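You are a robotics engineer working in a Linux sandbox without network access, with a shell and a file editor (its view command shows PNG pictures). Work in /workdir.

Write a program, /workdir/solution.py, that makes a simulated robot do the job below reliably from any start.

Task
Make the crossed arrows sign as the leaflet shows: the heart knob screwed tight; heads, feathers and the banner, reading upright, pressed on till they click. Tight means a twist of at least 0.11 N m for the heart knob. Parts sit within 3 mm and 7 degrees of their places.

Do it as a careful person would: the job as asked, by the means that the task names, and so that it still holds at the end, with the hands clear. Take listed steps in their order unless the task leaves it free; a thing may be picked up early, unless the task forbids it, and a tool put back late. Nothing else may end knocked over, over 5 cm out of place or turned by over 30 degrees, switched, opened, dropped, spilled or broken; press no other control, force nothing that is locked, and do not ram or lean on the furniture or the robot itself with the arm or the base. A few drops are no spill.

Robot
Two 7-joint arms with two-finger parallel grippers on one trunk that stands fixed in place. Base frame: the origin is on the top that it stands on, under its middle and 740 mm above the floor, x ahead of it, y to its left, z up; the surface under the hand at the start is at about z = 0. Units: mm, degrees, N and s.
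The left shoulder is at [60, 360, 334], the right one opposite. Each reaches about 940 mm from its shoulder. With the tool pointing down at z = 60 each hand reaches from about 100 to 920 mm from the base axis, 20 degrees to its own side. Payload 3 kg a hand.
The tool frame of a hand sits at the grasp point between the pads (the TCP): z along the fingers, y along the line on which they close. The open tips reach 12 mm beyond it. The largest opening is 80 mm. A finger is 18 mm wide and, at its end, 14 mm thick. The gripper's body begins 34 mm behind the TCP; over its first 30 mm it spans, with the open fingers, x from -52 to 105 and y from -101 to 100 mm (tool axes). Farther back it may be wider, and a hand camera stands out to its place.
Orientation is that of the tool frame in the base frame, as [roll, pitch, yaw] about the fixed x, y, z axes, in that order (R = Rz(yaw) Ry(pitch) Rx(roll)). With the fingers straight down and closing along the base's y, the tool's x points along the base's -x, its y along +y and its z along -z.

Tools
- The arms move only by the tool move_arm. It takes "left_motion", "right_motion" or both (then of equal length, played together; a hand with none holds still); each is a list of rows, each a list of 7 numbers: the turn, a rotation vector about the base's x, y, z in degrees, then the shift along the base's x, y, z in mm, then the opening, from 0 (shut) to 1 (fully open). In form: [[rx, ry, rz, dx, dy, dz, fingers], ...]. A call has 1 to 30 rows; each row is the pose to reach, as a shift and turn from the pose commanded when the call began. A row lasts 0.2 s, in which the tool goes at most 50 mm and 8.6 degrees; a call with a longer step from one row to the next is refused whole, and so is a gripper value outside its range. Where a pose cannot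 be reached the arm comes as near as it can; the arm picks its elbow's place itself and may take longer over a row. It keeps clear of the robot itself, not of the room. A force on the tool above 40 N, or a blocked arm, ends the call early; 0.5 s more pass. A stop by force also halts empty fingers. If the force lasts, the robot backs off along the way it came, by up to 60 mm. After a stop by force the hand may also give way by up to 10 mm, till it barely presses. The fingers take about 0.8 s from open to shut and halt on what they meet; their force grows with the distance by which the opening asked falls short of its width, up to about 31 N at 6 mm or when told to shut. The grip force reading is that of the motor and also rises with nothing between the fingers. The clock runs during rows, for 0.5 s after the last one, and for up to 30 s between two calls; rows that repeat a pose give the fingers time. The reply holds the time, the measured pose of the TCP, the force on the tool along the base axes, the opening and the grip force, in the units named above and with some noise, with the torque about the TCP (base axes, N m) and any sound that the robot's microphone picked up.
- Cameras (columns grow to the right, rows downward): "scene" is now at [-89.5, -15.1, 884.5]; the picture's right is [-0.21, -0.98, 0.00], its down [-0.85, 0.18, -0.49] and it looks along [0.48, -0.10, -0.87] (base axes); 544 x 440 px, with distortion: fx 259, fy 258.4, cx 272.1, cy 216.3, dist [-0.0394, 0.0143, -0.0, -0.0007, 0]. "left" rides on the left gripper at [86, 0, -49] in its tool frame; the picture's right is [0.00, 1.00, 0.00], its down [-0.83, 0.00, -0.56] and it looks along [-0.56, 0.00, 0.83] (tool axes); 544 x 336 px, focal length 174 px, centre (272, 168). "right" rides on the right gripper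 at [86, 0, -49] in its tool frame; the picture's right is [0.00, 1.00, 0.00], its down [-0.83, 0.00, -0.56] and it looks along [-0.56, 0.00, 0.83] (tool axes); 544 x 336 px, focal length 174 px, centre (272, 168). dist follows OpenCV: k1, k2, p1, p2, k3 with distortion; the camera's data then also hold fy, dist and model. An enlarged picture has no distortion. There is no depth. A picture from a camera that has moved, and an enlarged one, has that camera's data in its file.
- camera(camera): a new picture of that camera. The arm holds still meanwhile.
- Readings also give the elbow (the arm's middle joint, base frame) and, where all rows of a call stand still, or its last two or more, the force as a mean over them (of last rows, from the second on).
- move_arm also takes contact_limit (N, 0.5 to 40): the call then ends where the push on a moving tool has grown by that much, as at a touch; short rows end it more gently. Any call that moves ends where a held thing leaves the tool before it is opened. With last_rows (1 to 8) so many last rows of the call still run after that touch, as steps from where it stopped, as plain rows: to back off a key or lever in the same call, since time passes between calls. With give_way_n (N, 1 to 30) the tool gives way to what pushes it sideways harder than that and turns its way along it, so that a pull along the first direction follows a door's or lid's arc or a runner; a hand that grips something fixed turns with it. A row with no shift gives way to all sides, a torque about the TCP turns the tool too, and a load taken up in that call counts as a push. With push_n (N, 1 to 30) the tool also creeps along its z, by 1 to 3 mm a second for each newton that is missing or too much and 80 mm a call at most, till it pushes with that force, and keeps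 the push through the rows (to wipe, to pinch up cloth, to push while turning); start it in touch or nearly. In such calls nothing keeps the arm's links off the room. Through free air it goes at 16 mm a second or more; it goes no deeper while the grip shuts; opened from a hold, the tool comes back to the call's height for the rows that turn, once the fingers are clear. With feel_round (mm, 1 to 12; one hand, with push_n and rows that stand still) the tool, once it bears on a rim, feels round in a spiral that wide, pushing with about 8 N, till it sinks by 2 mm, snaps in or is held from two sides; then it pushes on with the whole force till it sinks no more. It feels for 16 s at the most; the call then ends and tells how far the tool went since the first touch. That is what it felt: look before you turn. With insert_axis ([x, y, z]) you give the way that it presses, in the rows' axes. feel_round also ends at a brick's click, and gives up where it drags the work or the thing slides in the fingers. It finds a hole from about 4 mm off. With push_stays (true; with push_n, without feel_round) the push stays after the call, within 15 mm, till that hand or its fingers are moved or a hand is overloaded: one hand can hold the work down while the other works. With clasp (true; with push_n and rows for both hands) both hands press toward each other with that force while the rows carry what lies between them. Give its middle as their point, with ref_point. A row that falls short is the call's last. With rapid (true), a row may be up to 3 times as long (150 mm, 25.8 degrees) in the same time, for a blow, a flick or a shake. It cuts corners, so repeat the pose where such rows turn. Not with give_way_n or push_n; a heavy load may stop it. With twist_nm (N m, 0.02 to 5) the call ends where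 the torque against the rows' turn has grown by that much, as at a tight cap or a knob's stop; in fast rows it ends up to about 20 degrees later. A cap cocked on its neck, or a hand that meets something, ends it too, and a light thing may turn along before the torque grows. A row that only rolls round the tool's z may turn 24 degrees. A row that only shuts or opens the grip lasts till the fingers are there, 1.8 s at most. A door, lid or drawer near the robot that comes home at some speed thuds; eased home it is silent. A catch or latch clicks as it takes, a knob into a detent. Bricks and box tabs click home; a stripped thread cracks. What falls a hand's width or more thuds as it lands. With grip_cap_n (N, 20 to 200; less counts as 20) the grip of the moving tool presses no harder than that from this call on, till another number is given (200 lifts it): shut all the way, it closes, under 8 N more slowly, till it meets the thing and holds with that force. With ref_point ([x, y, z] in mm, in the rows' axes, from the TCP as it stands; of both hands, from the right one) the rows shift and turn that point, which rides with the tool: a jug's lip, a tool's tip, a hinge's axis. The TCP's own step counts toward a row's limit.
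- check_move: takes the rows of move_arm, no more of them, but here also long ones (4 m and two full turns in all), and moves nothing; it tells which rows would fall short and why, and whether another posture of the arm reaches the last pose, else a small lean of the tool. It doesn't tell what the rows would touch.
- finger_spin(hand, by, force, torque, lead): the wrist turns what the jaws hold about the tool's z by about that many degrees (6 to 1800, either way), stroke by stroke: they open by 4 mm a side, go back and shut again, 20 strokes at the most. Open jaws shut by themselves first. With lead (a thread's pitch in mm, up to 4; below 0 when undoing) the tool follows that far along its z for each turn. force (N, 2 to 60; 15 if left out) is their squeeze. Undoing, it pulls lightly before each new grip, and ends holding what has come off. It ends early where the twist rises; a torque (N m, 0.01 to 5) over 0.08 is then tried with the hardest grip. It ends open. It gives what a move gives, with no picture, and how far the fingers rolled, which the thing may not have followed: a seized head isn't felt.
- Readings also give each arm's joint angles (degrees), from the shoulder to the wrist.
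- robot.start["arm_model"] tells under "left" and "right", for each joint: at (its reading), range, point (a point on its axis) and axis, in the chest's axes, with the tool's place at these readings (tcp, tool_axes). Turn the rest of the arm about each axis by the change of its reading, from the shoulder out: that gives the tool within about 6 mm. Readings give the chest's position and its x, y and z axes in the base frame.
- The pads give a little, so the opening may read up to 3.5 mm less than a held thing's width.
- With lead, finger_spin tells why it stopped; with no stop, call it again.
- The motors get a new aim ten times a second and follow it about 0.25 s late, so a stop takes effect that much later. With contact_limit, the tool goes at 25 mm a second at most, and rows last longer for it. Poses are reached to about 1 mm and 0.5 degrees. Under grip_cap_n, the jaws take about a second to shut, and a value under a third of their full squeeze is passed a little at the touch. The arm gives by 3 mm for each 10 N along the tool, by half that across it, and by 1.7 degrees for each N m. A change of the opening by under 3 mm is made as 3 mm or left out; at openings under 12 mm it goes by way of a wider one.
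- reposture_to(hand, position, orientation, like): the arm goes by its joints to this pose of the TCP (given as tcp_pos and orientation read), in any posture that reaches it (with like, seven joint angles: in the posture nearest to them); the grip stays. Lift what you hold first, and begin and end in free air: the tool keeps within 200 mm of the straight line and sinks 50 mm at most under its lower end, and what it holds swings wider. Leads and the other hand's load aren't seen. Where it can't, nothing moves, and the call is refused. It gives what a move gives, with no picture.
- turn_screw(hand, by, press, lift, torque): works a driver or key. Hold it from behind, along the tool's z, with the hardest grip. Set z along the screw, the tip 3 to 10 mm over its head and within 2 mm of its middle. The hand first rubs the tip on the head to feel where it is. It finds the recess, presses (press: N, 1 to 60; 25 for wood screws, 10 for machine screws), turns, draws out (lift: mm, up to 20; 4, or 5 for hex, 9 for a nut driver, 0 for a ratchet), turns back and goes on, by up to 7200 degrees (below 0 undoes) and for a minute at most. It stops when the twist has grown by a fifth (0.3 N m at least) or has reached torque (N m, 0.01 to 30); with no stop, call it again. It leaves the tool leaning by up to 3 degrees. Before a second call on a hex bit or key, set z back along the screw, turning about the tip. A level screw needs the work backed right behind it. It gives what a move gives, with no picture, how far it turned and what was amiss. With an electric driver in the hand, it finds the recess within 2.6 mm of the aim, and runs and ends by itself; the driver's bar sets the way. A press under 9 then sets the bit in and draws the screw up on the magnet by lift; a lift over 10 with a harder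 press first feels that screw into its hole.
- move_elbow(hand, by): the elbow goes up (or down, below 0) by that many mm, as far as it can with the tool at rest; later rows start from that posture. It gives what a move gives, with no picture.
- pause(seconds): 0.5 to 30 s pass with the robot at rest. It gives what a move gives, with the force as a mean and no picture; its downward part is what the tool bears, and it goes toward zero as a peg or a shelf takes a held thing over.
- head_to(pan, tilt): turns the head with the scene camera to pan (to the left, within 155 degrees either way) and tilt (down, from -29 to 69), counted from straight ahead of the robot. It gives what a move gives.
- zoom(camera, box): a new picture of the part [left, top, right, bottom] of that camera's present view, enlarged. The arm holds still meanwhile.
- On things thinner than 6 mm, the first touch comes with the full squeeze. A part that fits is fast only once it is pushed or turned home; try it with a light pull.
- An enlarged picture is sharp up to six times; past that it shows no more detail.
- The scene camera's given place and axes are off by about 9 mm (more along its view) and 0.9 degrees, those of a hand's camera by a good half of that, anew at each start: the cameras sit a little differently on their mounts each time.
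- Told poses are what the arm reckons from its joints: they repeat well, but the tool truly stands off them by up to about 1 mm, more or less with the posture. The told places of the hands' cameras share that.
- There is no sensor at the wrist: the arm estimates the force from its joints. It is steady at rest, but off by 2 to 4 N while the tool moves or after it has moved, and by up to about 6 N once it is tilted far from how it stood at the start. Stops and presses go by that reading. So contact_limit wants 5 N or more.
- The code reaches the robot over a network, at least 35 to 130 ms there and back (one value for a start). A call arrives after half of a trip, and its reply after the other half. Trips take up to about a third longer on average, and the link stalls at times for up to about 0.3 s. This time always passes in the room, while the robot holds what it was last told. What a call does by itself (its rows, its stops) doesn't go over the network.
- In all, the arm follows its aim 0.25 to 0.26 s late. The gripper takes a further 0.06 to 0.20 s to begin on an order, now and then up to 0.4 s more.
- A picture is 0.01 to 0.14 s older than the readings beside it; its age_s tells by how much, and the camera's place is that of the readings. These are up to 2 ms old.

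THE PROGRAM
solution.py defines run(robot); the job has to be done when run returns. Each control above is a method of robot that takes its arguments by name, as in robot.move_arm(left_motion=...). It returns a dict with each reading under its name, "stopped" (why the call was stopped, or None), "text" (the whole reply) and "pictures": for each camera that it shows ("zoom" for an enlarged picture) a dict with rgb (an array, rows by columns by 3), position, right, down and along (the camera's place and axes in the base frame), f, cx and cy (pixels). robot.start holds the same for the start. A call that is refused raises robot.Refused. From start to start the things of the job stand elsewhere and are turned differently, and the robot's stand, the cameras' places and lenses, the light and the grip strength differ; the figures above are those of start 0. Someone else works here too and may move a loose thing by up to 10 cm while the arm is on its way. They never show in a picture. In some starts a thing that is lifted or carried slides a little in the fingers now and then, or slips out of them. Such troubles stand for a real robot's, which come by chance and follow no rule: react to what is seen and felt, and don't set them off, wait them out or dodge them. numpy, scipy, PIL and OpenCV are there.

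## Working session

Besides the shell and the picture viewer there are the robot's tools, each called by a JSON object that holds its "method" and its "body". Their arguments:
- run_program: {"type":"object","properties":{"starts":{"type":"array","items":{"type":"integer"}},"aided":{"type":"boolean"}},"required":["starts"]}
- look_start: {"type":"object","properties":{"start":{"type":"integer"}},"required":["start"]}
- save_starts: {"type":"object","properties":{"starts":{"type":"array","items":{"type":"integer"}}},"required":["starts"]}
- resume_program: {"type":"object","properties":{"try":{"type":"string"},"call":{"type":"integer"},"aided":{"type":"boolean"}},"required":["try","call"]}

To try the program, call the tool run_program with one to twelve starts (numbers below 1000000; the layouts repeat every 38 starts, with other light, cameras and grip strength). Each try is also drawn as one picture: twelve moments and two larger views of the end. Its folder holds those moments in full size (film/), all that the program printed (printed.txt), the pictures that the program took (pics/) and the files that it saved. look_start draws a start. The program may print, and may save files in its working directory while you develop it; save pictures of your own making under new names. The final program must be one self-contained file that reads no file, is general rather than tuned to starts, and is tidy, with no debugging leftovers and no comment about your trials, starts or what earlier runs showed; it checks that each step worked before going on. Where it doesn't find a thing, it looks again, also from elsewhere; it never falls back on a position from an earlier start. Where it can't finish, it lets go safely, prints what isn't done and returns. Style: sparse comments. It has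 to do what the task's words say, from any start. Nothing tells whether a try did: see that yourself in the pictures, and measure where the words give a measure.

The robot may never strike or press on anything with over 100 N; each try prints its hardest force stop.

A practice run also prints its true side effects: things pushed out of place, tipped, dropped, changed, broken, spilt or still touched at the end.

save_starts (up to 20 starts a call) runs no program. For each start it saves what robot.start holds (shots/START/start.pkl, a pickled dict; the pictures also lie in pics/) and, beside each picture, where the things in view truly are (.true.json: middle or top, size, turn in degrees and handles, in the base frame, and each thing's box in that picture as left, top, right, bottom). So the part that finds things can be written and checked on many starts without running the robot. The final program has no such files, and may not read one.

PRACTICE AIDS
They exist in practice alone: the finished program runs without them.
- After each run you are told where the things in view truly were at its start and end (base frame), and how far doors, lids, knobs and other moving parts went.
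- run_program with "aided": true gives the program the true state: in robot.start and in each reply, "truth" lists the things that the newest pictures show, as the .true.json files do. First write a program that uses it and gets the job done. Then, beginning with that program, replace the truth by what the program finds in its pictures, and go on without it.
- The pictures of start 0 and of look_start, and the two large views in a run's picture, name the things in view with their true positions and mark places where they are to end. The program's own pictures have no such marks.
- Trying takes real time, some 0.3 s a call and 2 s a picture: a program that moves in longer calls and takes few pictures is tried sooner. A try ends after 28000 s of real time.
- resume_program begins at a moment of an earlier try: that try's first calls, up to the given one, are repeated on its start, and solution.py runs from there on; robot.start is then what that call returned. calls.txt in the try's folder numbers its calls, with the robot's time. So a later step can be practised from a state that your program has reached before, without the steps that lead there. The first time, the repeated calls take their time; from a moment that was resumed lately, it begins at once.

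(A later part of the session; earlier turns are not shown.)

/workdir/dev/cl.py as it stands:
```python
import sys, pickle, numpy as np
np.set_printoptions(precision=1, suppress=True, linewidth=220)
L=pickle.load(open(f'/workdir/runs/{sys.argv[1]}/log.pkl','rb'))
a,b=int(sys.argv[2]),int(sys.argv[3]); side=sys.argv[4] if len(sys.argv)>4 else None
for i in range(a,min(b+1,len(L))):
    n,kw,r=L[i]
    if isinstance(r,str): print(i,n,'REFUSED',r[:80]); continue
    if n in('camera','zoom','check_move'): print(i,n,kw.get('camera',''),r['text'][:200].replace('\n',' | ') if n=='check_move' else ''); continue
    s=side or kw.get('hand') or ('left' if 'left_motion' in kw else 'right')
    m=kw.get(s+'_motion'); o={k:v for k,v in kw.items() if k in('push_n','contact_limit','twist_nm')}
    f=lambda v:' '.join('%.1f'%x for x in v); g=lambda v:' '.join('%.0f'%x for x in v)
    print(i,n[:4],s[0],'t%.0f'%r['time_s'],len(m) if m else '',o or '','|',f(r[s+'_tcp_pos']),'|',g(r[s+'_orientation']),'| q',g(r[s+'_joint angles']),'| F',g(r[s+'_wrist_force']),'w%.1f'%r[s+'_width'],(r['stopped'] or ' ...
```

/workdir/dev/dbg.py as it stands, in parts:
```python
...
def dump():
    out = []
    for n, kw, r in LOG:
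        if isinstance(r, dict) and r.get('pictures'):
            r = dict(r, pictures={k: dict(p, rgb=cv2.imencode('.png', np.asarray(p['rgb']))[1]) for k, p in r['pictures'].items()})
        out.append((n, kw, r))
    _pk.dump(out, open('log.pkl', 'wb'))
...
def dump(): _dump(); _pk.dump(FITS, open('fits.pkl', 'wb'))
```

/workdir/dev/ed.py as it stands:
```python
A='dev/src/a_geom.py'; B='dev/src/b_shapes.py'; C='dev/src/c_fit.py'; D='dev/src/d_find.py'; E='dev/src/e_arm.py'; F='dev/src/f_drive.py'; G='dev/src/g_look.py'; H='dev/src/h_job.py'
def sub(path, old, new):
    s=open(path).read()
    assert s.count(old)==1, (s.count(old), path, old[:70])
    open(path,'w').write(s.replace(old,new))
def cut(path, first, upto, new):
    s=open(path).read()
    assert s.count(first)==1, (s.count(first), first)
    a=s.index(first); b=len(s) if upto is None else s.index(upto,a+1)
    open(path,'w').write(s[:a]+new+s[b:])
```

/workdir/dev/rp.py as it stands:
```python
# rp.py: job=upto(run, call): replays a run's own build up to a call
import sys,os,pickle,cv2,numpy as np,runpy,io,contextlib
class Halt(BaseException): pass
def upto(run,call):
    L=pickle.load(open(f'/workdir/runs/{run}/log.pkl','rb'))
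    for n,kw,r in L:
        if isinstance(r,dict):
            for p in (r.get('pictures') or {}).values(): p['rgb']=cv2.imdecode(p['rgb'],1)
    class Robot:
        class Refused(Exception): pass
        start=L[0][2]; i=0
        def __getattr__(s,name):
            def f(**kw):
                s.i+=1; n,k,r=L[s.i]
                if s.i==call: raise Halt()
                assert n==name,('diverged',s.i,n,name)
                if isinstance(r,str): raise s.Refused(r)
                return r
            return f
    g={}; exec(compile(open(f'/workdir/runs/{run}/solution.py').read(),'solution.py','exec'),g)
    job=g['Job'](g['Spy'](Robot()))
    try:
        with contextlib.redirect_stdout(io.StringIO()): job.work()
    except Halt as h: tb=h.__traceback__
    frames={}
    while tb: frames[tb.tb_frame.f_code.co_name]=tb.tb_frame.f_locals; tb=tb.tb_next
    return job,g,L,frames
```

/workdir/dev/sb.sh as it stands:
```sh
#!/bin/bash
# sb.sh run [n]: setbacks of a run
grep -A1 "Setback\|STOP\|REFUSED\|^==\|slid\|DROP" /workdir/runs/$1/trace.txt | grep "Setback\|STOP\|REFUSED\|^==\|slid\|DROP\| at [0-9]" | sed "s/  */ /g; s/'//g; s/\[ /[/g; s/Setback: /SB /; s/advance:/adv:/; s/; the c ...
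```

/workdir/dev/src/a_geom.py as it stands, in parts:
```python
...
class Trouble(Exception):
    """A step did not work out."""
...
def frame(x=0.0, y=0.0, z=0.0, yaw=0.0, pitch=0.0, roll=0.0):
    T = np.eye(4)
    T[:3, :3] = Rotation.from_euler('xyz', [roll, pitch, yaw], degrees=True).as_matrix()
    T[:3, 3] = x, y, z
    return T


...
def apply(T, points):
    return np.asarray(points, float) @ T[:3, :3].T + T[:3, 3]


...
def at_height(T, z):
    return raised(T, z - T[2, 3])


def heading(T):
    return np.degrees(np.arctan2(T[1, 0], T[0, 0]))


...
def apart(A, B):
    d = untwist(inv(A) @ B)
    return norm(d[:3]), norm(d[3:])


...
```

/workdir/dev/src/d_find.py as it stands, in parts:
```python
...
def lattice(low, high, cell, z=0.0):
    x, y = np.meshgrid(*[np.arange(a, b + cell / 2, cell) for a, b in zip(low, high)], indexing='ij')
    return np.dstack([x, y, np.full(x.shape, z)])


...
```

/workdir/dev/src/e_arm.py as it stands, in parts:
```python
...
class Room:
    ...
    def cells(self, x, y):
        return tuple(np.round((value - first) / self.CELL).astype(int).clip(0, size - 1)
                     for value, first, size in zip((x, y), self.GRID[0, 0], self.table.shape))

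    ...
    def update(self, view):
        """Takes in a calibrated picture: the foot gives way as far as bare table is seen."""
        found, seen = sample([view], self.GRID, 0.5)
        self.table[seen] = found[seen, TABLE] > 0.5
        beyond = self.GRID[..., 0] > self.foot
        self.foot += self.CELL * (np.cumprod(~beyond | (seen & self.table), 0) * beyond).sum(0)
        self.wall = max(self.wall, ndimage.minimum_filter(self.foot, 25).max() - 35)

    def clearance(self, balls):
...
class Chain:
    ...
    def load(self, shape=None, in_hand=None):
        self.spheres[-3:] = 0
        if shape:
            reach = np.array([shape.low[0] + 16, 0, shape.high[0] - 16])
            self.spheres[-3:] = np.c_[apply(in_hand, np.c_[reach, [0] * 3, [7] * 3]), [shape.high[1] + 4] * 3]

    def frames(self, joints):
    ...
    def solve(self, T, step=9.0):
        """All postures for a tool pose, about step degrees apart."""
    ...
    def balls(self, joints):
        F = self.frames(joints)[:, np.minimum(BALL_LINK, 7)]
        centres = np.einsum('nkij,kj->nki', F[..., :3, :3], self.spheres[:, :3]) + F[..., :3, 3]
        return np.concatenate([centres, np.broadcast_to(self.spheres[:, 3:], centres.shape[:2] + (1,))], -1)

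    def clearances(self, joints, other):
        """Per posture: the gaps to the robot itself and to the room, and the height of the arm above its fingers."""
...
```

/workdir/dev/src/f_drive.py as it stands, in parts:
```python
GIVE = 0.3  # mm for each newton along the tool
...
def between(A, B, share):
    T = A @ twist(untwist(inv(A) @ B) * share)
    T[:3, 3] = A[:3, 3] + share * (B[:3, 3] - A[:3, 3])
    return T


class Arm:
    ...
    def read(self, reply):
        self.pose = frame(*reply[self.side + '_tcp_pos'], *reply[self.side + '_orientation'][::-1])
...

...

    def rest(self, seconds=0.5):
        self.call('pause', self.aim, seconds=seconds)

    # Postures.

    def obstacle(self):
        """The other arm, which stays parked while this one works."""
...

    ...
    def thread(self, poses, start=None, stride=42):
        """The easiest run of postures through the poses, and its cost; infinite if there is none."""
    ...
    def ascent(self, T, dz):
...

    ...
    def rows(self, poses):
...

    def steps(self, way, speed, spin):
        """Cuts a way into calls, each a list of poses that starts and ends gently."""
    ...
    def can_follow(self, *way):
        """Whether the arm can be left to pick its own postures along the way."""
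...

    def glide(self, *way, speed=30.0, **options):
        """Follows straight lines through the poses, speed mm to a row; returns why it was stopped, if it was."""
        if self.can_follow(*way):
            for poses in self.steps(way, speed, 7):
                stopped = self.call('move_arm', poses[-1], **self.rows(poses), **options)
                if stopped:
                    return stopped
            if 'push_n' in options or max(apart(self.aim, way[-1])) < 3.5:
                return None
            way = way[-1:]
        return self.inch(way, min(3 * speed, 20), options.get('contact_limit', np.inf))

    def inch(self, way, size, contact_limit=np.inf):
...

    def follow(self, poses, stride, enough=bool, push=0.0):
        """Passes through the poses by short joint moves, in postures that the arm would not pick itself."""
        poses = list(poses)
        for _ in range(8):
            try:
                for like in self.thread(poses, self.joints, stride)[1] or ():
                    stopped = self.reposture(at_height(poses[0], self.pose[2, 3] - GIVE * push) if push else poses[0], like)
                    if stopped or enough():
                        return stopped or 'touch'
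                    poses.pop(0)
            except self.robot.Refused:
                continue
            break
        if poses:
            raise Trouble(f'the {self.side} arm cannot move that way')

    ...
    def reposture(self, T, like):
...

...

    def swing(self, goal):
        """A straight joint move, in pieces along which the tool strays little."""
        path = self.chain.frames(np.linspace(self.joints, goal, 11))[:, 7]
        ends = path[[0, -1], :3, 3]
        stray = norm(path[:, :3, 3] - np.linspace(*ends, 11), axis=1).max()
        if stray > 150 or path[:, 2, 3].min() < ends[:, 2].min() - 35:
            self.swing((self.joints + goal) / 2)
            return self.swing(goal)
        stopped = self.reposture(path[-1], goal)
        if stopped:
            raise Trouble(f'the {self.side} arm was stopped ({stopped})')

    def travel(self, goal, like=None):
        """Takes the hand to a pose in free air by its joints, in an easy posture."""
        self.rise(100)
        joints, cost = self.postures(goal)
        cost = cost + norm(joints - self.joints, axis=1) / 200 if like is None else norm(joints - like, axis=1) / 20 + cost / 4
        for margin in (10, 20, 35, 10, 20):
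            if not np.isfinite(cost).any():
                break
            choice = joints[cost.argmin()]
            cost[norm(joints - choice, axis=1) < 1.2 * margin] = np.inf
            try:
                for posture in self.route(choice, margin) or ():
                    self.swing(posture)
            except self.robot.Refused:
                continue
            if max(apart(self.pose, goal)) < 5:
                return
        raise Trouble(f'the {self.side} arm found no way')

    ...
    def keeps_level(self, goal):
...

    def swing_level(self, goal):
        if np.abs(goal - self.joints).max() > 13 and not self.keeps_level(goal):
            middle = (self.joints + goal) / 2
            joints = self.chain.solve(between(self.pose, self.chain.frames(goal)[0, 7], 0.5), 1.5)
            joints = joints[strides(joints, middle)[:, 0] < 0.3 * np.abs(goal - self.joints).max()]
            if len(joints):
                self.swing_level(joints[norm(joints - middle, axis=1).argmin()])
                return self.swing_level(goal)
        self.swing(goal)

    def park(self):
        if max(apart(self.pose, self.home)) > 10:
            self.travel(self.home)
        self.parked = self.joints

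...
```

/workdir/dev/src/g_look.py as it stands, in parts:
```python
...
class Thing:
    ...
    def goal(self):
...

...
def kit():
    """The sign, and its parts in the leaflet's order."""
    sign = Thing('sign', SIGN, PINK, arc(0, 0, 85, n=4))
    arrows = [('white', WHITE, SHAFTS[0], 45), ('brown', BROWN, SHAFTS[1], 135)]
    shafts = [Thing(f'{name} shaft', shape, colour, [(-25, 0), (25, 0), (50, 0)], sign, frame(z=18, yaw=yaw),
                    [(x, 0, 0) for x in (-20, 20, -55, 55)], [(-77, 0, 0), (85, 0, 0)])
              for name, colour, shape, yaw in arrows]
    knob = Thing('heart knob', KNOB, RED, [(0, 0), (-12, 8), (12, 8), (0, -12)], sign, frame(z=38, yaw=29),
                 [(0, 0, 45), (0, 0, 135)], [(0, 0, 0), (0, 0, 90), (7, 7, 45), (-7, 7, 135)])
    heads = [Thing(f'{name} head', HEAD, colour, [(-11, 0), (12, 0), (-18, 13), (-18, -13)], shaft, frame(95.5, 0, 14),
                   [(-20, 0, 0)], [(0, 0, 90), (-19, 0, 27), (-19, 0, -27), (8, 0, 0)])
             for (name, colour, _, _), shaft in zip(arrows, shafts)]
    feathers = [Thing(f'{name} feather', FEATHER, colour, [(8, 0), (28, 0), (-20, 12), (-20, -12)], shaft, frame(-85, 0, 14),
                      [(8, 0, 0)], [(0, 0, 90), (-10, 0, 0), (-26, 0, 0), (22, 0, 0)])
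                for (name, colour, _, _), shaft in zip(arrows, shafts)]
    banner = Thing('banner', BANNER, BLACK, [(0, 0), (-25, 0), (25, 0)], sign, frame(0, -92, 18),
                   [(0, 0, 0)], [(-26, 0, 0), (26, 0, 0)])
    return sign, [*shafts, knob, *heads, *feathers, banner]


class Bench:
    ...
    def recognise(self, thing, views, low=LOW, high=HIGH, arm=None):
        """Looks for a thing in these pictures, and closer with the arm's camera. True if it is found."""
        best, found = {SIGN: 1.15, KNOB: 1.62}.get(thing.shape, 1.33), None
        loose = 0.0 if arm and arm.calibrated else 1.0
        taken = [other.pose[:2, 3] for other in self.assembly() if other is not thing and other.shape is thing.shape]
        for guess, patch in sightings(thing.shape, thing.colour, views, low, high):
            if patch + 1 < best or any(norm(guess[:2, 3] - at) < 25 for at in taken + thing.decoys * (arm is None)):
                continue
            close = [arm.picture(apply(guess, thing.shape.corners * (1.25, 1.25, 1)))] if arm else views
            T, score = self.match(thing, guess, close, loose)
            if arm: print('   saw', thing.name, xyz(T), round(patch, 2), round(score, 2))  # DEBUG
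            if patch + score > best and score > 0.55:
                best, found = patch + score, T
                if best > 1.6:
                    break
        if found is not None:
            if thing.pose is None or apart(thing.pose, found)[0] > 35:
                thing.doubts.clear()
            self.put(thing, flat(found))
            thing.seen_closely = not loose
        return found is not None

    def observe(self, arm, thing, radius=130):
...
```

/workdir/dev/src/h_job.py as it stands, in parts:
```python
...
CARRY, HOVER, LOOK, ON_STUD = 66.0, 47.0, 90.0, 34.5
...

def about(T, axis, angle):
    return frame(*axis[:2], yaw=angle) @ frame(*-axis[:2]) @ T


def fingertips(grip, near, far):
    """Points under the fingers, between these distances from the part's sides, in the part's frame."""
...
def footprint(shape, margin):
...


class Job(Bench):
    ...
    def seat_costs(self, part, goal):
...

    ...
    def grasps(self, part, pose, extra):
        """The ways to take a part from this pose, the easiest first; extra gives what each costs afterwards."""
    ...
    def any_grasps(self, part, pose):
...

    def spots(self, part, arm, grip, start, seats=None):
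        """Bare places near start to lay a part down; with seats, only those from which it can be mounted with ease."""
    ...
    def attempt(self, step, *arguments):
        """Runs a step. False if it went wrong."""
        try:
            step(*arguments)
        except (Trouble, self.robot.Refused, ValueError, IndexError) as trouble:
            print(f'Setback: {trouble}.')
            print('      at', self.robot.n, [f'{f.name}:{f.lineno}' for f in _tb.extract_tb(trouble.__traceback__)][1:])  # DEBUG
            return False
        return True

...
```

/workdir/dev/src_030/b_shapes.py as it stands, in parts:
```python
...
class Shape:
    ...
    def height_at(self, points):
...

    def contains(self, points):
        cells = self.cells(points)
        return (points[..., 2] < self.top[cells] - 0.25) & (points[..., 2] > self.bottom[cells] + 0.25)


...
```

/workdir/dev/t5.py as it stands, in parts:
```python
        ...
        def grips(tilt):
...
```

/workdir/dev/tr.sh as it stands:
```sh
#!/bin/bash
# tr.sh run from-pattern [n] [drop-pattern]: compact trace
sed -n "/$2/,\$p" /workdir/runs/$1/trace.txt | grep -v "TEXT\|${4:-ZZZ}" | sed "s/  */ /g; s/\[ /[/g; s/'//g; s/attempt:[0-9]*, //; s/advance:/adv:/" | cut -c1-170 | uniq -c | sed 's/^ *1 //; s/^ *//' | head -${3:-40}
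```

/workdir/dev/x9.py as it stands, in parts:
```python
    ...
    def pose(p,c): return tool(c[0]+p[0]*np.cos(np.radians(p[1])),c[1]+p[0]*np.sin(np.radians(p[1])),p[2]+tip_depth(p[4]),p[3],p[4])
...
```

```bash
cd /workdir/dev; cat > t48.py <<'E'
from rp import *
run,call,idx=sys.argv[1],int(sys.argv[2]),int(sys.argv[3])
job,g,L,fr=upto(run,call)
np.set_printoptions(precision=1,suppress=True,linewidth=200)
xyz=g['xyz']; room=job.room; p=job.parts[idx]
print(xyz(job.sign.pose),xyz(p.pose),p.seen_closely,'wall',room.wall)
print(room.foot[::12].astype(int))
seats=job.seat_costs(p,p.goal()); print({(a.side,i):round(c,1) for (a,i),c in seats.items()})
print([(round(c,1),a.side,i,p.grips[i].tilt) for c,a,i in job.any_grasps(p,p.pose)[:8]])
im=np.dstack([room.table*120]*3).astype(np.uint8)
for j,f in enumerate(room.foot): im[min(int((f+40)/4),im.shape[0]-1),j]=(0,0,255)
i,j=room.cells(*p.pose[:2,3]); cv2.circle(im,(int(j),int(i)),3,(0,255,0),1)
cv2.imwrite('v.png' if idx==2 else 'v2.png',cv2.resize(im[::-1,::-1],None,fx=2,fy=2,interpolation=0))
pickle.dump((room.table,room.foot,room.wall,job.sign.pose,[q.pose for q in job.parts],[a.parked for a in job.arms]),open(f'/tmp/st_{run}.pkl','wb'))
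E
python3 t48.py 032_start65 149 2 & python3 t48.py 032_start35 384 3; wait; python3 -c "
import cv2,numpy as np
cv2.imwrite('v.png',np.vstack([cv2.imread('v.png'),cv2.imread('v2.png')]))"
```

```text
Traceback (most recent call last):
  File "/workdir/dev/t48.py", line 3, in <module>
    job,g,L,fr=upto(run,call)
               ~~~~^^^^^^^^^^
  File "/workdir/dev/rp.py", line 26, in upto
    while tb: frames[tb.tb_frame.f_code.co_name]=tb.tb_frame.f_locals; tb=tb.tb_next
          ^^
UnboundLocalError: cannot access local variable 'tb' where it is not associated with a value
Traceback (most recent call last):
  File "/workdir/dev/t48.py", line 3, in <module>
    job,g,L,fr=upto(run,call)
               ~~~~^^^^^^^^^^
  File "/workdir/dev/rp.py", line 26, in upto
    while tb: frames[tb.tb_frame.f_code.co_name]=tb.tb_frame.f_locals; tb=tb.tb_next
          ^^
UnboundLocalError: cannot access local variable 'tb' where it is not associated with a value
Traceback (most recent call last):
  File "<string>", line 3, in <module>
    cv2.imwrite('v.png',np.vstack([cv2.imread('v.png'),cv2.imread('v2.png')]))
                        ~~~~~~~~~^^^^^^^^^^^^^^^^^^^^^^^^^^^^^^^^^^^^^^^^^^^^
ValueError: all the input array dimensions except for the concatenation axis must match exactly, but along dimension 1, the array at index 0 has size 1143 and the array at index 1 has size 1520
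```

View /workdir/dev/v.png

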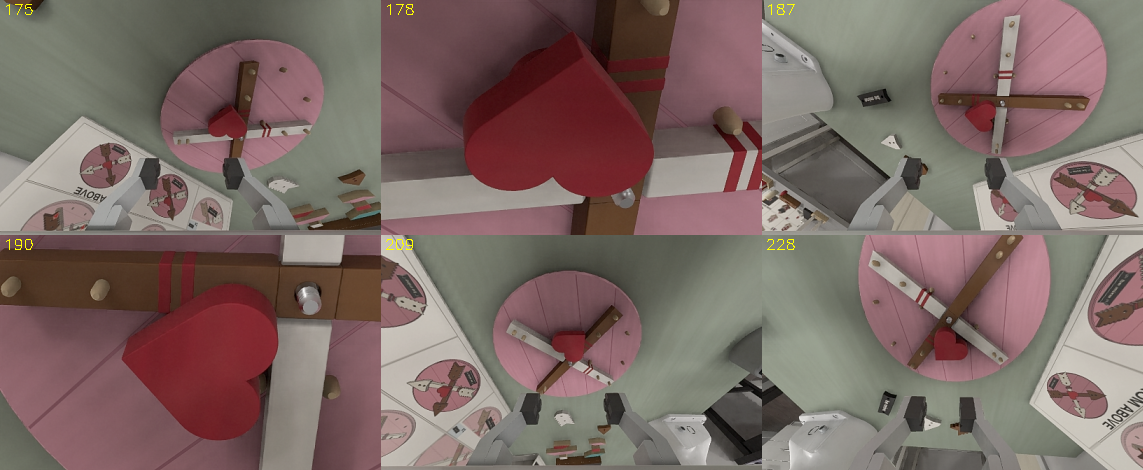

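```bash
cd /workdir/dev; sed -i 's/^    try:\n        with contextlib/XX/; s/    job=g\[.Job.\](g\[.Spy.\](Robot()))/    job=g["Job"](g["Spy"](Robot())); tb=None/' rp.py
python3 t48.py 032_start65 999 2 & python3 t48.py 032_start35 999 3; wait; python3 -c "
import cv2,numpy as np
cv2.imwrite('v.png',np.vstack([cv2.imread('v.png'),cv2.imread('v2.png')]))"
```

```text
[ 327.9 -248.2    0.     0.     0.   -88.1] [ 158.5 -455.3    0.     0.     0.  -135.6] True wall 659.0
[622 622 622 622 622 622 682 694 694 694 694 470 470 470 406 406 406 402 470 470 622 622 622 622 622 618 618 418 418 414 414 414 414 410 410]
{('right', 0): inf, ('right', 6): inf, ('left', 0): inf, ('left', 6): inf}
[(np.float64(6.7), 'right', 15, 45)]
[ 361.6 -122.9    0.     0.     0.   -96.4] [ 512.2 -390.3    0.     0.     0.    83.8] True wall 712.0
[722 722 722 722 722 722 722 722 722 722 730 730 726 714 538 538 538 538 534 534 534 530 530 554 722 722 718 718 718 718 506 506 506 506 506]
{('right', 0): np.float64(0.4), ('right', 6): np.float64(0.1), ('right', 12): np.float64(0.2), ('right', 18): np.float64(0.3), ('left', 0): np.float64(0.0), ('left', 6): np.float64(0.3), ('left', 12): np.float64(0.1), ('left', 18): np.float64(0.0)}
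[(np.float64(1.0), 'right', 70, -10), (np.float64(1.0), 'right', 22, -10), (np.float64(1.8), 'right', 23, -20), (np.float64(1.9), 'right', 71, -20), (np.float64(2.0), 'right', 67, 15), (np.float64(2.3), 'right', 29, -20), (np.float64(2.6), 'right', 61, 15), (np.float64(3.2), 'right', 66, 0)]
```

View /workdir/dev/v.png

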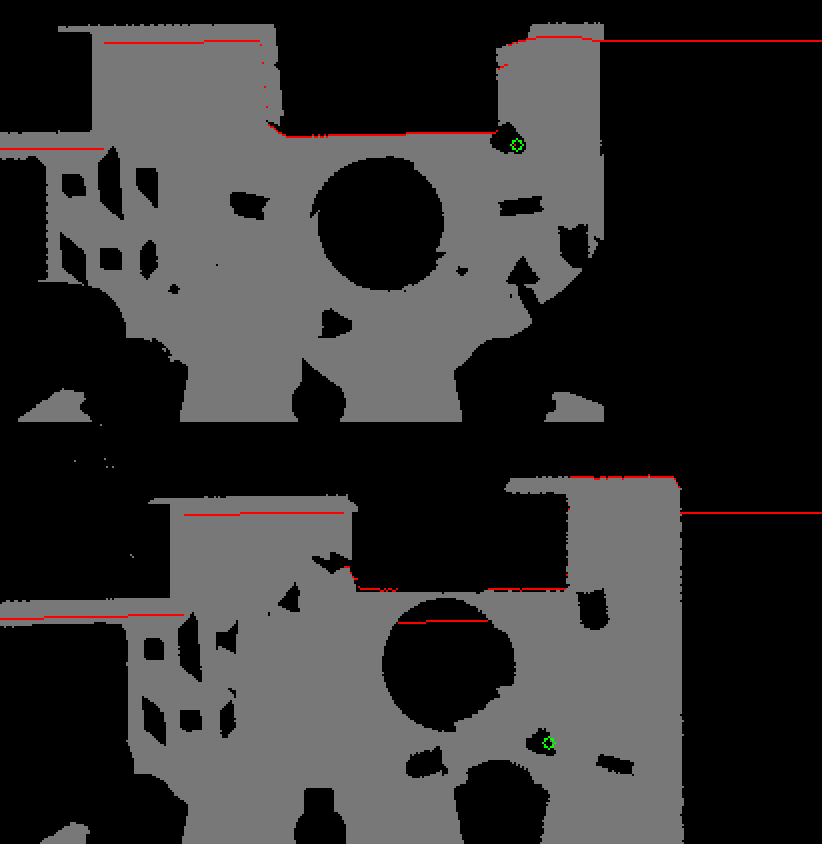

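```bash
cd /workdir/dev; cat > t49.py <<'E'
from rp import *
import itertools
job,g,L,fr=upto('032_start65',999)
np.set_printoptions(precision=1,suppress=True,linewidth=200)
globals().update({k:v for k,v in g.items() if not k.startswith('__')}); p=job.parts[2]
seats=job.seat_costs(p,p.goal())
print(job.grasps(p,p.pose,seats))
for c,arm,i in job.any_grasps(p,p.pose)[:3]:
    grip=p.grips[i]; T=p.pose@grip.pose
    sp=list(itertools.islice(job.spots(p,arm,grip,p.pose,seats),3)); print(i,xyz(T),[xyz(s)[[0,1,5]] for s in sp])
    first=[T,*arm.ascent(T,CARRY)]
    print(arm.thread(first)[0]); arm.chain.load(p.shape,inv(grip.pose)); print(arm.thread(first)[0])
    q=arm.chain.solve(T); print(np.max(arm.chain.clearances(q,arm.obstacle()),1), arm.chain.balls(q[0])[0,-3:]); arm.chain.load()
print(job.room.foot[140:170])
E
python3 t49.py
```

```text
[]
70 [ 501.4 -392.7   26.  -180.    10.  -141.2] [array([ 480. , -480. ,   83.8]), array([ 440. , -320. ,   83.8]), array([ 480. , -280. ,   83.8])]
0.060827064507665056
inf
[75.3  6.7 30.1] [[ 511.  -401.2    7.    26.9]
 [ 512.2 -390.3    7.    26.9]
 [ 513.4 -379.4    7.    26.9]]
22 [ 509.  -386.2   26.  -180.    10.  -141.2] [array([ 480. , -480. ,   83.8]), array([ 440. , -320. ,   83.8]), array([ 480. , -280. ,   83.8])]
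0.042659845672258646
inf
[72.3  6.7 30.1] [[ 511.  -401.2    7.    26.9]
 [ 512.2 -390.3    7.    26.9]
 [ 513.4 -379.4    7.    26.9]]
23 [ 509.  -386.2   26.  -180.    20.  -141.2] [array([ 480. , -480. ,   83.8]), array([ 440. , -320. ,   83.8]), array([ 480. , -280. ,   83.8])]
0.13175642745229968
inf
[77.4  6.7 30.1] [[ 511.  -401.2    7.    26.9]
 [ 512.2 -390.3    7.    26.9]
 [ 513.4 -379.4    7.    26.9]]
[730. 730. 730. 726. 726. 726. 726. 726. 722. 722. 722. 722. 718. 514. 718. 714. 714. 674. 674. 670. 670. 666. 542. 538. 538. 538. 538. 538. 538. 538.]
```

```bash
cd /workdir; dev/sb.sh 032_start66 40 | cut -c1-190; dev/sb.sh 032_start79 30 | cut -c1-190
```

```text
== white shaft call 16
SB the white shaft no longer lies as it did. at 37 [adv:1807, take:1470]
== brown shaft call 82
SB the right arm cannot move that way. at 126 [adv:1810, attach:1606, let_go:1516, rise:827, go:819, glide:795, inch:799, follow:815]
SB the right arm cannot move that way. at 126 [recover:1831, rise:827, go:819, glide:795, inch:799, follow:815]
== heart knob call 159
SB the knob is not yet down. at 241 [adv:1810, attach:1602, screw:1710]
== white head call 388
STOP 407 repo stopped (right hand): the held thing left the tool
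SB the right arm was stopped (stopped (right hand): the held thing left the tool). at 407 [adv:1810, attach:1594, line_up:1546, carry:926, swing_level:954, swing:892]
== brown head call 451
== white feather call 496
REFUSED 518 repo [265. -461. 135.] [66. 16. -103. 158. -147. -29. 76.] 
REFUSED 519 repo [265. -461. 135.] [63. 21. -103. 160. -139. -32. 67.] 
REFUSED 520 repo [265. -461. 135.] [71. 9. -104. 156. -161. -27. 94.] 
REFUSED 521 repo [265. -461. 135.] [-115. -16. 77. 158. -146. -30. 76.] 
REFUSED 522 repo [265. -461. 135.] [-112. -12. 77. 157. -154. -28. 85.] 
SB the right arm found no way. at 522 [adv:1810, attach:1594, line_up:1546, carry:936, travel:911]
REFUSED 563 repo [265. -461. 135.] [65. 16. -103. 159. -146. -30. -104.] 
REFUSED 564 repo [265. -461. 135.] [63. 21. -103. 160. -139. -32. -113.] 
REFUSED 565 repo [265. -461. 135.] [68. 12. -103. 157. -154. -28. -95.] 
SB the right arm cannot move that way. at 579 [adv:1810, attach:1595, insert:1582, lower:831, glide:795, inch:799, follow:815]
REFUSED 584 repo [475. -551. 306.] [-82. -19. 37. 158. -69. -31. -99.] 
REFUSED 585 repo [476. -561. 307.] [-82. -18. 37. 158. -67. -31. -101.] 
REFUSED 586 repo [472. -669. 290.] [-128. -10. 73. 147. -70. -30. -98.] 
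REFUSED 587 repo [127. -595. 135.] [10. 19. -96. 156. -141. -32. -156.] 
REFUSED 588 repo [127. -595. 135.] [10. 15. -94. 155. -149. -30. -147.] 
SB the right arm cannot move that way. at 589 [recover:1825, lower:831, glide:795, inch:799, follow:815]
REFUSED 590 repo [506. -474. 168.] [-98. -29. 89. 155. -37. 5. -52.] 
REFUSED 591 repo [469. -572. 193.] [-100. -21. 78. 153. -41. 17. -71.] 
REFUSED 592 repo [575. -480. 227.] [-106. -18. 88. 145. -58. -2. -41.] 
REFUSED 593 repo [481. -537. 203.] [-95. -43. 87. 154. -29. 17. -56.] 
REFUSED 594 repo [552. -630. 630.] [-21. -22. -12. 134. -27. -11. -44.] 
SB the right arm found no way. at 594 [adv:1801, travel:911]
REFUSED 595 repo [475. -551. 306.] [-82. -19. 37. 158. -69. -31. -99.] 
REFUSED 596 repo [476. -561. 307.] [-82. -18. 37. 158. -67. -31. -101.] 
REFUSED 597 repo [460. -653. 226.] [-132. -16. 83. 150. -66. -20. -101.] 
REFUSED 598 repo [127. -595. 135.] [9. 11. -91. 154. -157. -28. -138.] 
SB the right arm cannot move that way. at 599 [recover:1825, lower:831, glide:795, inch:799, follow:815]


== white shaft call 19
== brown shaft call 78
== heart knob call 142
== white head call 323
slid white head [15. -26. 0. 0. 0. 0.] [10.4 -20.3 -8.7 -359.9 -0.2 0. ] [0.3 -3.3 -1.9]
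slid white head [15. -26. 0. 0. 0. 0.] [14.9 -25.6 -3. 0. 0.1 0. ] [1.6 -0.2 -2.1]
STOP 426 move_arm stopped in row 4 (right hand): the arm was blocked (arm near the robots body)
SB the right hand did not arrive (stopped in row 4 (right hand): the arm was blocked (arm near the robots body)). at 426 [adv:1807, take:1466, go:823]
REFUSED 445 repo [391. -587. 124.] [4. 2. -49. 160. -64. 1. -151.] 
REFUSED 446 repo [441. -561. 135.] [-16. 2. -12. 151. 1. 27. -168.] 
REFUSED 448 repo [441. -561. 135.] [-39. 2. 11. 151. -1. 27. -166.] 
REFUSED 449 repo [441. -561. 135.] [4. 3. -32. 151. 3. 27. -169.] 
REFUSED 450 repo [441. -561. 135.] [-74. 3. 45. 151. -5. 27. -163.] 
SB the right arm found no way. at 450 [adv:1810, attach:1594, line_up:1546, carry:936, travel:911]
REFUSED 451 repo [319. -678. 129.] [31. -34. -98. 155. -97. 25. -161.] 
REFUSED 452 repo [319. -678. 129.] [34. -26. -100. 155. -95. 18. -160.] 
== brown head call 530
SB the right arm cannot move that way. at 607 [adv:1810, attach:1606, let_go:1516, rise:827, go:819, glide:795, inch:799, follow:815]
== white feather call 609
== brown feather call 652
== banner call 702
```

```bash
cd /workdir; python3 dev/cl.py 032_start66 505 586 | grep -v "camera\|zoom" | cut -c1-200 | awk 'NR<16 || NR>38'
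```

```text
505 check_move  every row is in reach
506 move r t644 4  | 420.3 -188.7 41.3 | 180 0 167 | q -79 -42 118 147 77 37 -14 | F -0 -0 3 w53.6  
508 check_move  every row is in reach
509 move r t645 1  | 420.3 -188.8 38.6 | 180 0 167 | q -79 -42 119 147 78 37 -15 | F -1 0 1 w53.6  
510 check_move  every row is in reach
511 move r t649 18 {'contact_limit': 8} | 420.0 -188.3 14.3 | 180 0 167 | q -83 -46 124 145 83 37 -18 | F -0 1 1 w53.6  
512 move r t651 2  | 420.0 -188.3 14.4 | -180 0 167 | q -83 -46 124 145 82 37 -17 | F 0 -0 2 w43.2  
513 check_move  every row is in reach
514 move r t653 7  | 420.1 -188.6 79.5 | -180 0 167 | q -71 -39 108 150 69 39 -9 | F -1 0 -0 w43.2  
515 check_move  every row is in reach
516 move r t655 3  | 419.8 -188.5 135.5 | -180 0 167 | q -58 -37 91 152 59 45 -3 | F -0 0 -0 w43.2  
517 repo r t659   | 534.9 -330.3 243.3 | -172 29 -175 | q 4 -10 -5 155 -44 8 37 | F -1 0 1 w43.2  
518 reposture_to REFUSED it found no way there; nothing moved
519 reposture_to REFUSED it found no way there; nothing moved
520 reposture_to REFUSED it found no way there; nothing moved
547 repo r t691   | 446.9 -286.3 103.9 | -180 0 -40 | q 100 -38 -100 152 -65 42 -85 | F -2 0 1 w54.0  
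550 move r t693 2  | 446.9 -286.2 103.9 | -180 0 -40 | q 100 -38 -100 152 -65 42 -85 | F -2 0 1 w54.0  
551 check_move  every row is in reach
552 move r t694 4  | 446.4 -285.3 41.7 | -180 0 -40 | q 114 -42 -117 148 -78 38 -77 | F -1 -0 2 w54.0  
554 check_move  every row is in reach
555 move r t695 1  | 446.6 -286.0 38.1 | -180 0 -40 | q 114 -43 -118 148 -79 38 -76 | F -1 -1 2 w54.0  
556 check_move  every row is in reach
557 move r t700 18 {'contact_limit': 8} | 446.9 -285.6 14.2 | -180 0 -40 | q 118 -46 -123 146 -84 37 -73 | F 1 -1 1 w54.0  
558 move r t701 2  | 446.9 -285.6 14.2 | -180 0 -40 | q 118 -46 -123 146 -84 37 -73 | F 1 -0 1 w43.2  
559 check_move  every row is in reach
560 move r t703 7  | 446.3 -286.3 80.6 | -180 0 -40 | q 106 -38 -107 151 -69 39 -82 | F -1 0 0 w43.2  
561 check_move  every row is in reach
562 move r t705 3  | 446.0 -285.9 134.6 | -180 0 -40 | q 93 -38 -91 153 -60 45 -88 | F -1 -1 1 w43.2  
563 reposture_to REFUSED it found no way there; nothing moved
564 reposture_to REFUSED it found no way there; nothing moved
565 reposture_to REFUSED it found no way there; nothing moved
566 repo r t710   | 502.5 -432.7 327.7 | 155 -48 8 | q -10 -26 -7 155 -103 8 -95 | F -1 0 3 w43.2  
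567 repo r t714   | 265.3 -460.9 135.2 | -180 0 36 | q -113 -14 77 158 -151 -29 -98 | F -0 0 2 w43.2  
568 check_move  every row is in reach
569 move r t715 3  | 264.8 -461.5 79.7 | 180 0 36 | q -152 -16 112 161 -132 -20 -122 | F -1 -0 2 w43.2  
573 check_move  every row is in reach
574 move r t717 4  | 266.8 -462.2 61.0 | -180 0 35 | q -164 -17 123 162 -123 -17 -131 | F -2 0 2 w43.2  
577 check_move  every row is in reach
578 move r t719 1  | 266.8 -462.1 61.2 | -180 0 35 | q -162 -17 121 162 -121 -17 -134 | F 0 0 2 w43.2  
579 check_move  right hand would fall short: row 1 (row 1: the arm would meet the robot's body; short by 10.0 mm and 0.0 degrees; another posture of the arm reaches the last pose)
580 check_move  every row is in reach
581 move r t720 4  | 266.2 -462.3 80.5 | -180 0 35 | q -150 -17 109 161 -129 -21 -124 | F -1 -1 -0 w43.2  
582 check_move  every row is in reach
583 move r t722 3  | 267.0 -462.3 135.9 | -180 0 35 | q -117 -20 78 159 -141 -32 -110 | F 0 -1 -1 w43.2  
584 reposture_to REFUSED it found no way there; nothing moved
585 reposture_to REFUSED it found no way there; nothing moved
586 reposture_to REFUSED it found no way there; nothing moved
```

```bash
cd /workdir; cp -r dev/src dev/src_032; cat > /tmp/e1.py <<'E'
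exec(open('dev/ed.py').read())
# A: recursion
cut(F,"    def swing(self, goal):","    def travel(",'''    def swing(self, goal, depth=3):
        """A straight joint move, in pieces along which the tool strays little."""
        path = self.chain.frames(np.linspace(self.joints, goal, 11))[:, 7]
        ends = path[[0, -1], :3, 3]
        stray = norm(path[:, :3, 3] - np.linspace(*ends, 11), axis=1).max()
        if depth and (stray > 150 or path[:, 2, 3].min() < ends[:, 2].min() - 35):
            self.swing((self.joints + goal) / 2, depth - 1)
            return self.swing(goal, depth - 1)
        stopped = self.reposture(path[-1], goal)
        if stopped:
            raise Trouble(f'the {self.side} arm was stopped ({stopped})')

''')
cut(F,"    def swing_level(self, goal):","    def park(",'''    def swing_level(self, goal, depth=3):
        if depth and np.abs(goal - self.joints).max() > 13 and not self.keeps_level(goal):
            middle = (self.joints + goal) / 2
            A, M, B = self.chain.frames([self.joints, middle, goal])[:, 7]
            T = between(A, B, 0.5)
            joints = self.chain.solve(about(T, T[:2, 3], heading(M @ inv(T))), 1.5)
            joints = joints[np.abs(joints - middle).max(1) < 0.3 * np.abs(goal - self.joints).max()]
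            if len(joints):
                self.swing_level(joints[norm(joints - middle, axis=1).argmin()], depth - 1)
                return self.swing_level(goal, depth - 1)
        self.swing(goal)

''')
sub(H,'''def about(T, axis, angle):
    return frame(*axis[:2], yaw=angle) @ frame(*-axis[:2]) @ T


''','')
sub(A,'''def heading(T):''','''def about(T, axis, angle):
    return frame(*axis[:2], yaw=angle) @ frame(*-axis[:2]) @ T


def heading(T):''')
sub(H,"except (Trouble, self.robot.Refused, ValueError, IndexError) as trouble:","except Exception as trouble:")
# F: wider strides
cut(F,"        for _ in range(8):\n            try:\n                for like in self.thread(poses","        if poses:\n            raise",'''        for _ in range(8):
            runs = (self.thread(poses, self.joints, stride * slack)[1] for slack in (1, 1.5, 2.2))
            try:
                for like in next(filter(None, runs), ()):
                    stopped = self.reposture(at_height(poses[0], self.pose[2, 3] - GIVE * push) if push else poses[0], like)
                    if stopped or enough():
                        return stopped or 'touch'
                    poses.pop(0)
            except self.robot.Refused:
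                continue
            break
''')
# G: blocked by the body
cut(F,"        if self.can_follow(*way):\n            for poses in self.steps","        return self.inch(way",'''        if self.can_follow(*way):
            stops = (self.call('move_arm', poses[-1], **self.rows(poses), **options) for poses in self.steps(way, speed, 7))
            stopped = next(filter(None, stops), None)
            if "robot's body" not in str(stopped) and (stopped or max(apart(self.aim, way[-1])) < 3.5):
                return stopped
            way = way[-1:]
''')
sub(F,'''    def rest(self, seconds=0.5):
        self.call('pause', self.aim, seconds=seconds)

''','')
# C: room
sub(G,", [(0, 0, 0), (0, 0, 90), (7, 7, 45), (-7, 7, 135)])",", [(0, 0, 0), (0, 0, 90)])")
sub(E,'''        self.wall = max(self.wall, ndimage.minimum_filter(self.foot, 25).max() - 35)
''','''        self.foot = ndimage.grey_closing(self.foot, 25)
        self.wall = max(self.wall, ndimage.minimum_filter(self.foot, 25).max() - 35)

    def vacate(self, points):
        """Notes that no leaflet stands at these points."""
        np.maximum.at(self.foot, self.cells(*points.T[:2])[1], points[:, 0])
''')
sub(G,'''            thing.seen_closely = not loose
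''','''            thing.seen_closely = not loose
            self.room.vacate(apply(thing.pose, thing.shape.footprint(2)) - (25 * loose, 0, 0))
''')
sub(B,'''    def contains(self, points):''','''    def footprint(self, cell):
        points = lattice(self.low, self.high, cell).reshape(-1, 3)
        return points[self.height_at(points) > 0]

    def contains(self, points):''')
E
python3 /tmp/e1.py; grep -n "robot's body\|robots body" runs/032_start79/trace.txt | head -3; cat dev/t5.py | head -20
```

```text
109:   STOP 426 move_arm stopped in row 4 (right hand): the arm was blocked (arm near the robot's body); the commanded pose is now the measured one
110:Setback: the right hand did not arrive (stopped in row 4 (right hand): the arm was blocked (arm near the robot's body); the commanded pose is now the measured one).
from vis import *
import time
names=['round sign','white arrow shaft','brown arrow shaft','heart knob','white arrow head','brown arrow head','white arrow feather','brown arrow feather','word banner']
def layout(s):
    T={}
    for c in ['scene','left','right']:
        for t in json.load(open(f'/workdir/shots/{s}/pics/000_{c}.true.json'))['things']: T[t['name']]=t
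    return T
def trueroom(T):
    r=Room(); r.wall=740. if max(t['centre'][0] for t in T.values())>700 or 'light switch rocker' not in T else 690.; r.foot[:]=2000
    for n,t in T.items():
        if 'leaflet' in n and 'size' in t:
            m=np.abs(r.YS-t['centre'][1])<t['size'][0]/2+5; r.foot[m]=t['centre'][0]-t['size'][1]/2
    return r
if __name__=='__main__':
  for s in range(38):
    st=pickle.load(open(f'/workdir/shots/{s}/start.pkl','rb')); T=layout(s); room=trueroom(T)
    C={h:Chain(h,st,room) for h in('left','right')}; far=np.array([[0,0,5000,1.]])
    def best(h,P):
        q=C[h].solve(P)
```

```bash
cd /workdir; dev/tr.sh 032_start66 "== heart knob" 75 "fit \|held\|saw" | cut -c1-150
```

```text
== heart knob call 159
grip heart knob right 18 42.5 [0.1 0.2 0.4 0. 0.2 0.2] [0. -0.6 2.7] [-5. 30. -54. 161. 88. 24. -88.]
off [0.4 -0.2 18.9 -0.1 0.3 -0.1]
off [0.2 -0.4 0.2 -0.1 0.1 0. ]
short 0.26 [-0.8 2.1 1.7] [0.3 0.2 0.2 -0. 0.1 -0. ] 168.1
turn 4 [12. 2. -1. 15. -4.] [-3.5 2.7 11.6] [91. 38. -78. 168. 86. 37. 75.]
track [-0.3 -0.5 -89.8] along 0.1
knob [-0.4 -0.1 3. 0. -0. 0.9] 0.99
turn 7 [-15. -3. -2. -21. 12. 9. 19. 22.] [0.7 -0.2 14.8] [90. 33. -76. 168. 85. 32. 77.]
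twist [27. 32.] [-0.9 3.1 24. ] 42.8
on stud [-1. 0.1 36.2 0.1 -0.1 -6.4] 0.99
Setback: the knob is not yet down.
at 241 [adv:1810, attach:1602, screw:1710]
on stud [0.4 0.4 36.3 -0.1 0.1 -6.5] 0.99
turn 6 [20. 14. 8. 3. 8. -6. 10.] [-0.4 1.5 10.6] [-37. 19. 34. 150. 144. -18. 82.]
track [0. 0.5 90.1] along 0.0
turn 1 [9. 10.] [-0.7 -2.9 8.1] [-28. 18. 22. 148. 156. -17. 115.]
track [-0.1 0.5 44.7] along 0.0
knob [0.3 0. 0.9 -0. 0. -0.7] 0.98
turn 7 [0. 14. 2. 1. 6. -9. 1. 5.] [-1.1 -2.9 10. ] [-29. 18. 23. 148. 156. -17. 115.]
track [0.4 0.5 135. ] along 0.0
knob [0.5 0.4 0.6 -0. 0. 0.7] 1.0
turn 7 [5. 8. -6. 3. 6. 6. 6. 34.] [-5.4 -1. 12. ] [-32. 19. 28. 147. 151. -18. 76.]
twist [15. 21.] [-3.8 -0.1 18.8] 42.5
track [-0.5 0.5 -94.8] along 0.0
turn 1 [34. 21.] [-3.2 -0.3 11.5] [-34. 19. 30. 148. 148. -18. 84.]
twist [17. 18.] [-4.1 0.5 18. ] 42.5
track [-0.6 0.5 -99.9] along -0.1
turn 1 [19. 10.] [-2.3 2.9 8.1] [-28. 19. 22. 146. 158. -18. 112.]
track [0.2 0.8 -134.9] along 0.0
knob [0.3 0.7 -0.1 -0.1 -0. -0.7] 0.97
turn 7 [22. 8. -3. 19. 4. 2. 8. 7.] [-3.3 1.1 10.1] [-29. 19. 22. 146. 157. -18. 113.]
track [-0.4 0.7 -45.1] along 0.0
knob [0.5 0.6 -1. -0.1 0.1 0.1] 1.0
turn 6 [0. -7. 12. 3. 6. 10. 8.] [-3.3 -6.9 12.3] [-26. 18. 19. 148. 160. -17. 110.]
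track [-0.1 -0.1 45.1] along 0.1
knob [0.8 1.5 -2. 0. 0. -0.9] 0.98
turn 7 [-23. -19. -21. 2. 12. 7. 25. 12.] [0.2 1.7 11.4] [-30. 18. 25. 148. 154. -17. 117.]
track [0.2 1. 134.9] along -0.2
knob [-0.8 1.2 -2.5 0. 0. 0.3] 1.0
turn 7 [7. 25. 12. 19. 21. 2. 32. 57.] [-1.3 -4.2 10.1] [-39. 19. 38. 150. 140. -18. -1.]
twist [50. 64.] [-2. -2.6 14.6] 42.8
on stud [-1. 1.2 31.3 0. -0.2 0.6] 0.97
== white head call 388
grip white head right 0 43.6 [-0.1 -0. -0.6 -0.1 0.2 -0.1] [-1.3 -0.7 2.4] [-54. 33. -1. 127. 2. 20. -36.]
at 407 [adv:1810, attach:1594, line_up:1546, carry:926, swing_level:954, swing:892]
grip white head right 6 43.6 [0.4 0.2 0. -0.2 -0.1 0.1] [-1.2 -0.3 1.9] [26. 41. -48. 139. 71. 31. 94.]
off [-0.7 0.5 19.2 0.1 -0. -0.2]
off [-0.1 0.3 0.5 0.1 0.2 -0.3]
short 1.47 [-1.5 2.1 5.3] [0. 0.2 -1. 0. -0.3 0.2] 158.3
SOUND 442 heard snap
push [-4.7 3. 27.9] [-0. 0.2 3.2 0.1 -0.1 0.3]
== brown head call 451
grip brown head right 6 43.6 [-0.1 0.1 -0.3 -0.1 0. 0.2] [1.2 -0.4 2.7] [41. 35. 22. 128. 147. -22. -145.]
off [-0.2 0.1 17.5 0.1 0.2 -0.4]
off [-0. -0.2 0.3 0. 0.1 -0.3]
short 0.9 [-0.2 -0.8 8.1] [0. -0. -0.4 -0.1 -0.1 -0.2] 159.9
SOUND 487 heard snap
push [-0.3 1.6 28.4] [-0.1 0.1 4.2 -0.1 -0.3 -0.1]
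== white feather call 496
grip white feather right 0 43.2 [0.3 0.2 -0.4 0.1 0. 0.1] [0.4 -0.3 1.9] [-83. -46. 124. 145. 82. 37. -17.]
REFUSED 518 reposture_to [265. -461. 135.] [66. 16. -103. 158. -147. -29. 76.] it found no way there; nothing moved
REFUSED 519 reposture_to [265. -461. 135.] [63. 21. -103. 160. -139. -32. 67.] it found no way there; nothing moved
REFUSED 520 reposture_to [265. -461. 135.] [71. 9. -104. 156. -161. -27. 94.] it found no way there; nothing moved
REFUSED 521 reposture_to [265. -461. 135.] [-115. -16. 77. 158. -146. -30. 76.] it found no way there; nothing moved
REFUSED 522 reposture_to [265. -461. 135.] [-112. -12. 77. 157. -154. -28. 85.] it found no way there; nothing moved
Setback: the right arm found no way.
at 522 [adv:1810, attach:1594, line_up:1546, carry:936, travel:911]
grip white feather right 6 43.2 [-0.1 -0.3 -0.2 0. 0. 0.2] [0.7 -0.5 1. ] [118. -46. -123. 146. -84. 37. -73.]
REFUSED 563 reposture_to [265. -461. 135.] [65. 16. -103. 159. -146. -30. -104.] it found no way there; nothing moved
REFUSED 564 reposture_to [265. -461. 135.] [63. 21. -103. 160. -139. -32. -113.] it found no way there; nothing moved
REFUSED 565 reposture_to [265. -461. 135.] [68. 12. -103. 157. -154. -28. -95.] it found no way there; nothing moved
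off [-0.9 1.4 18.6 -0.1 -0. 1.1]
off [-0.1 -0.1 -0.4 0.1 0.4 -0.3]
Setback: the right arm cannot move that way.
```

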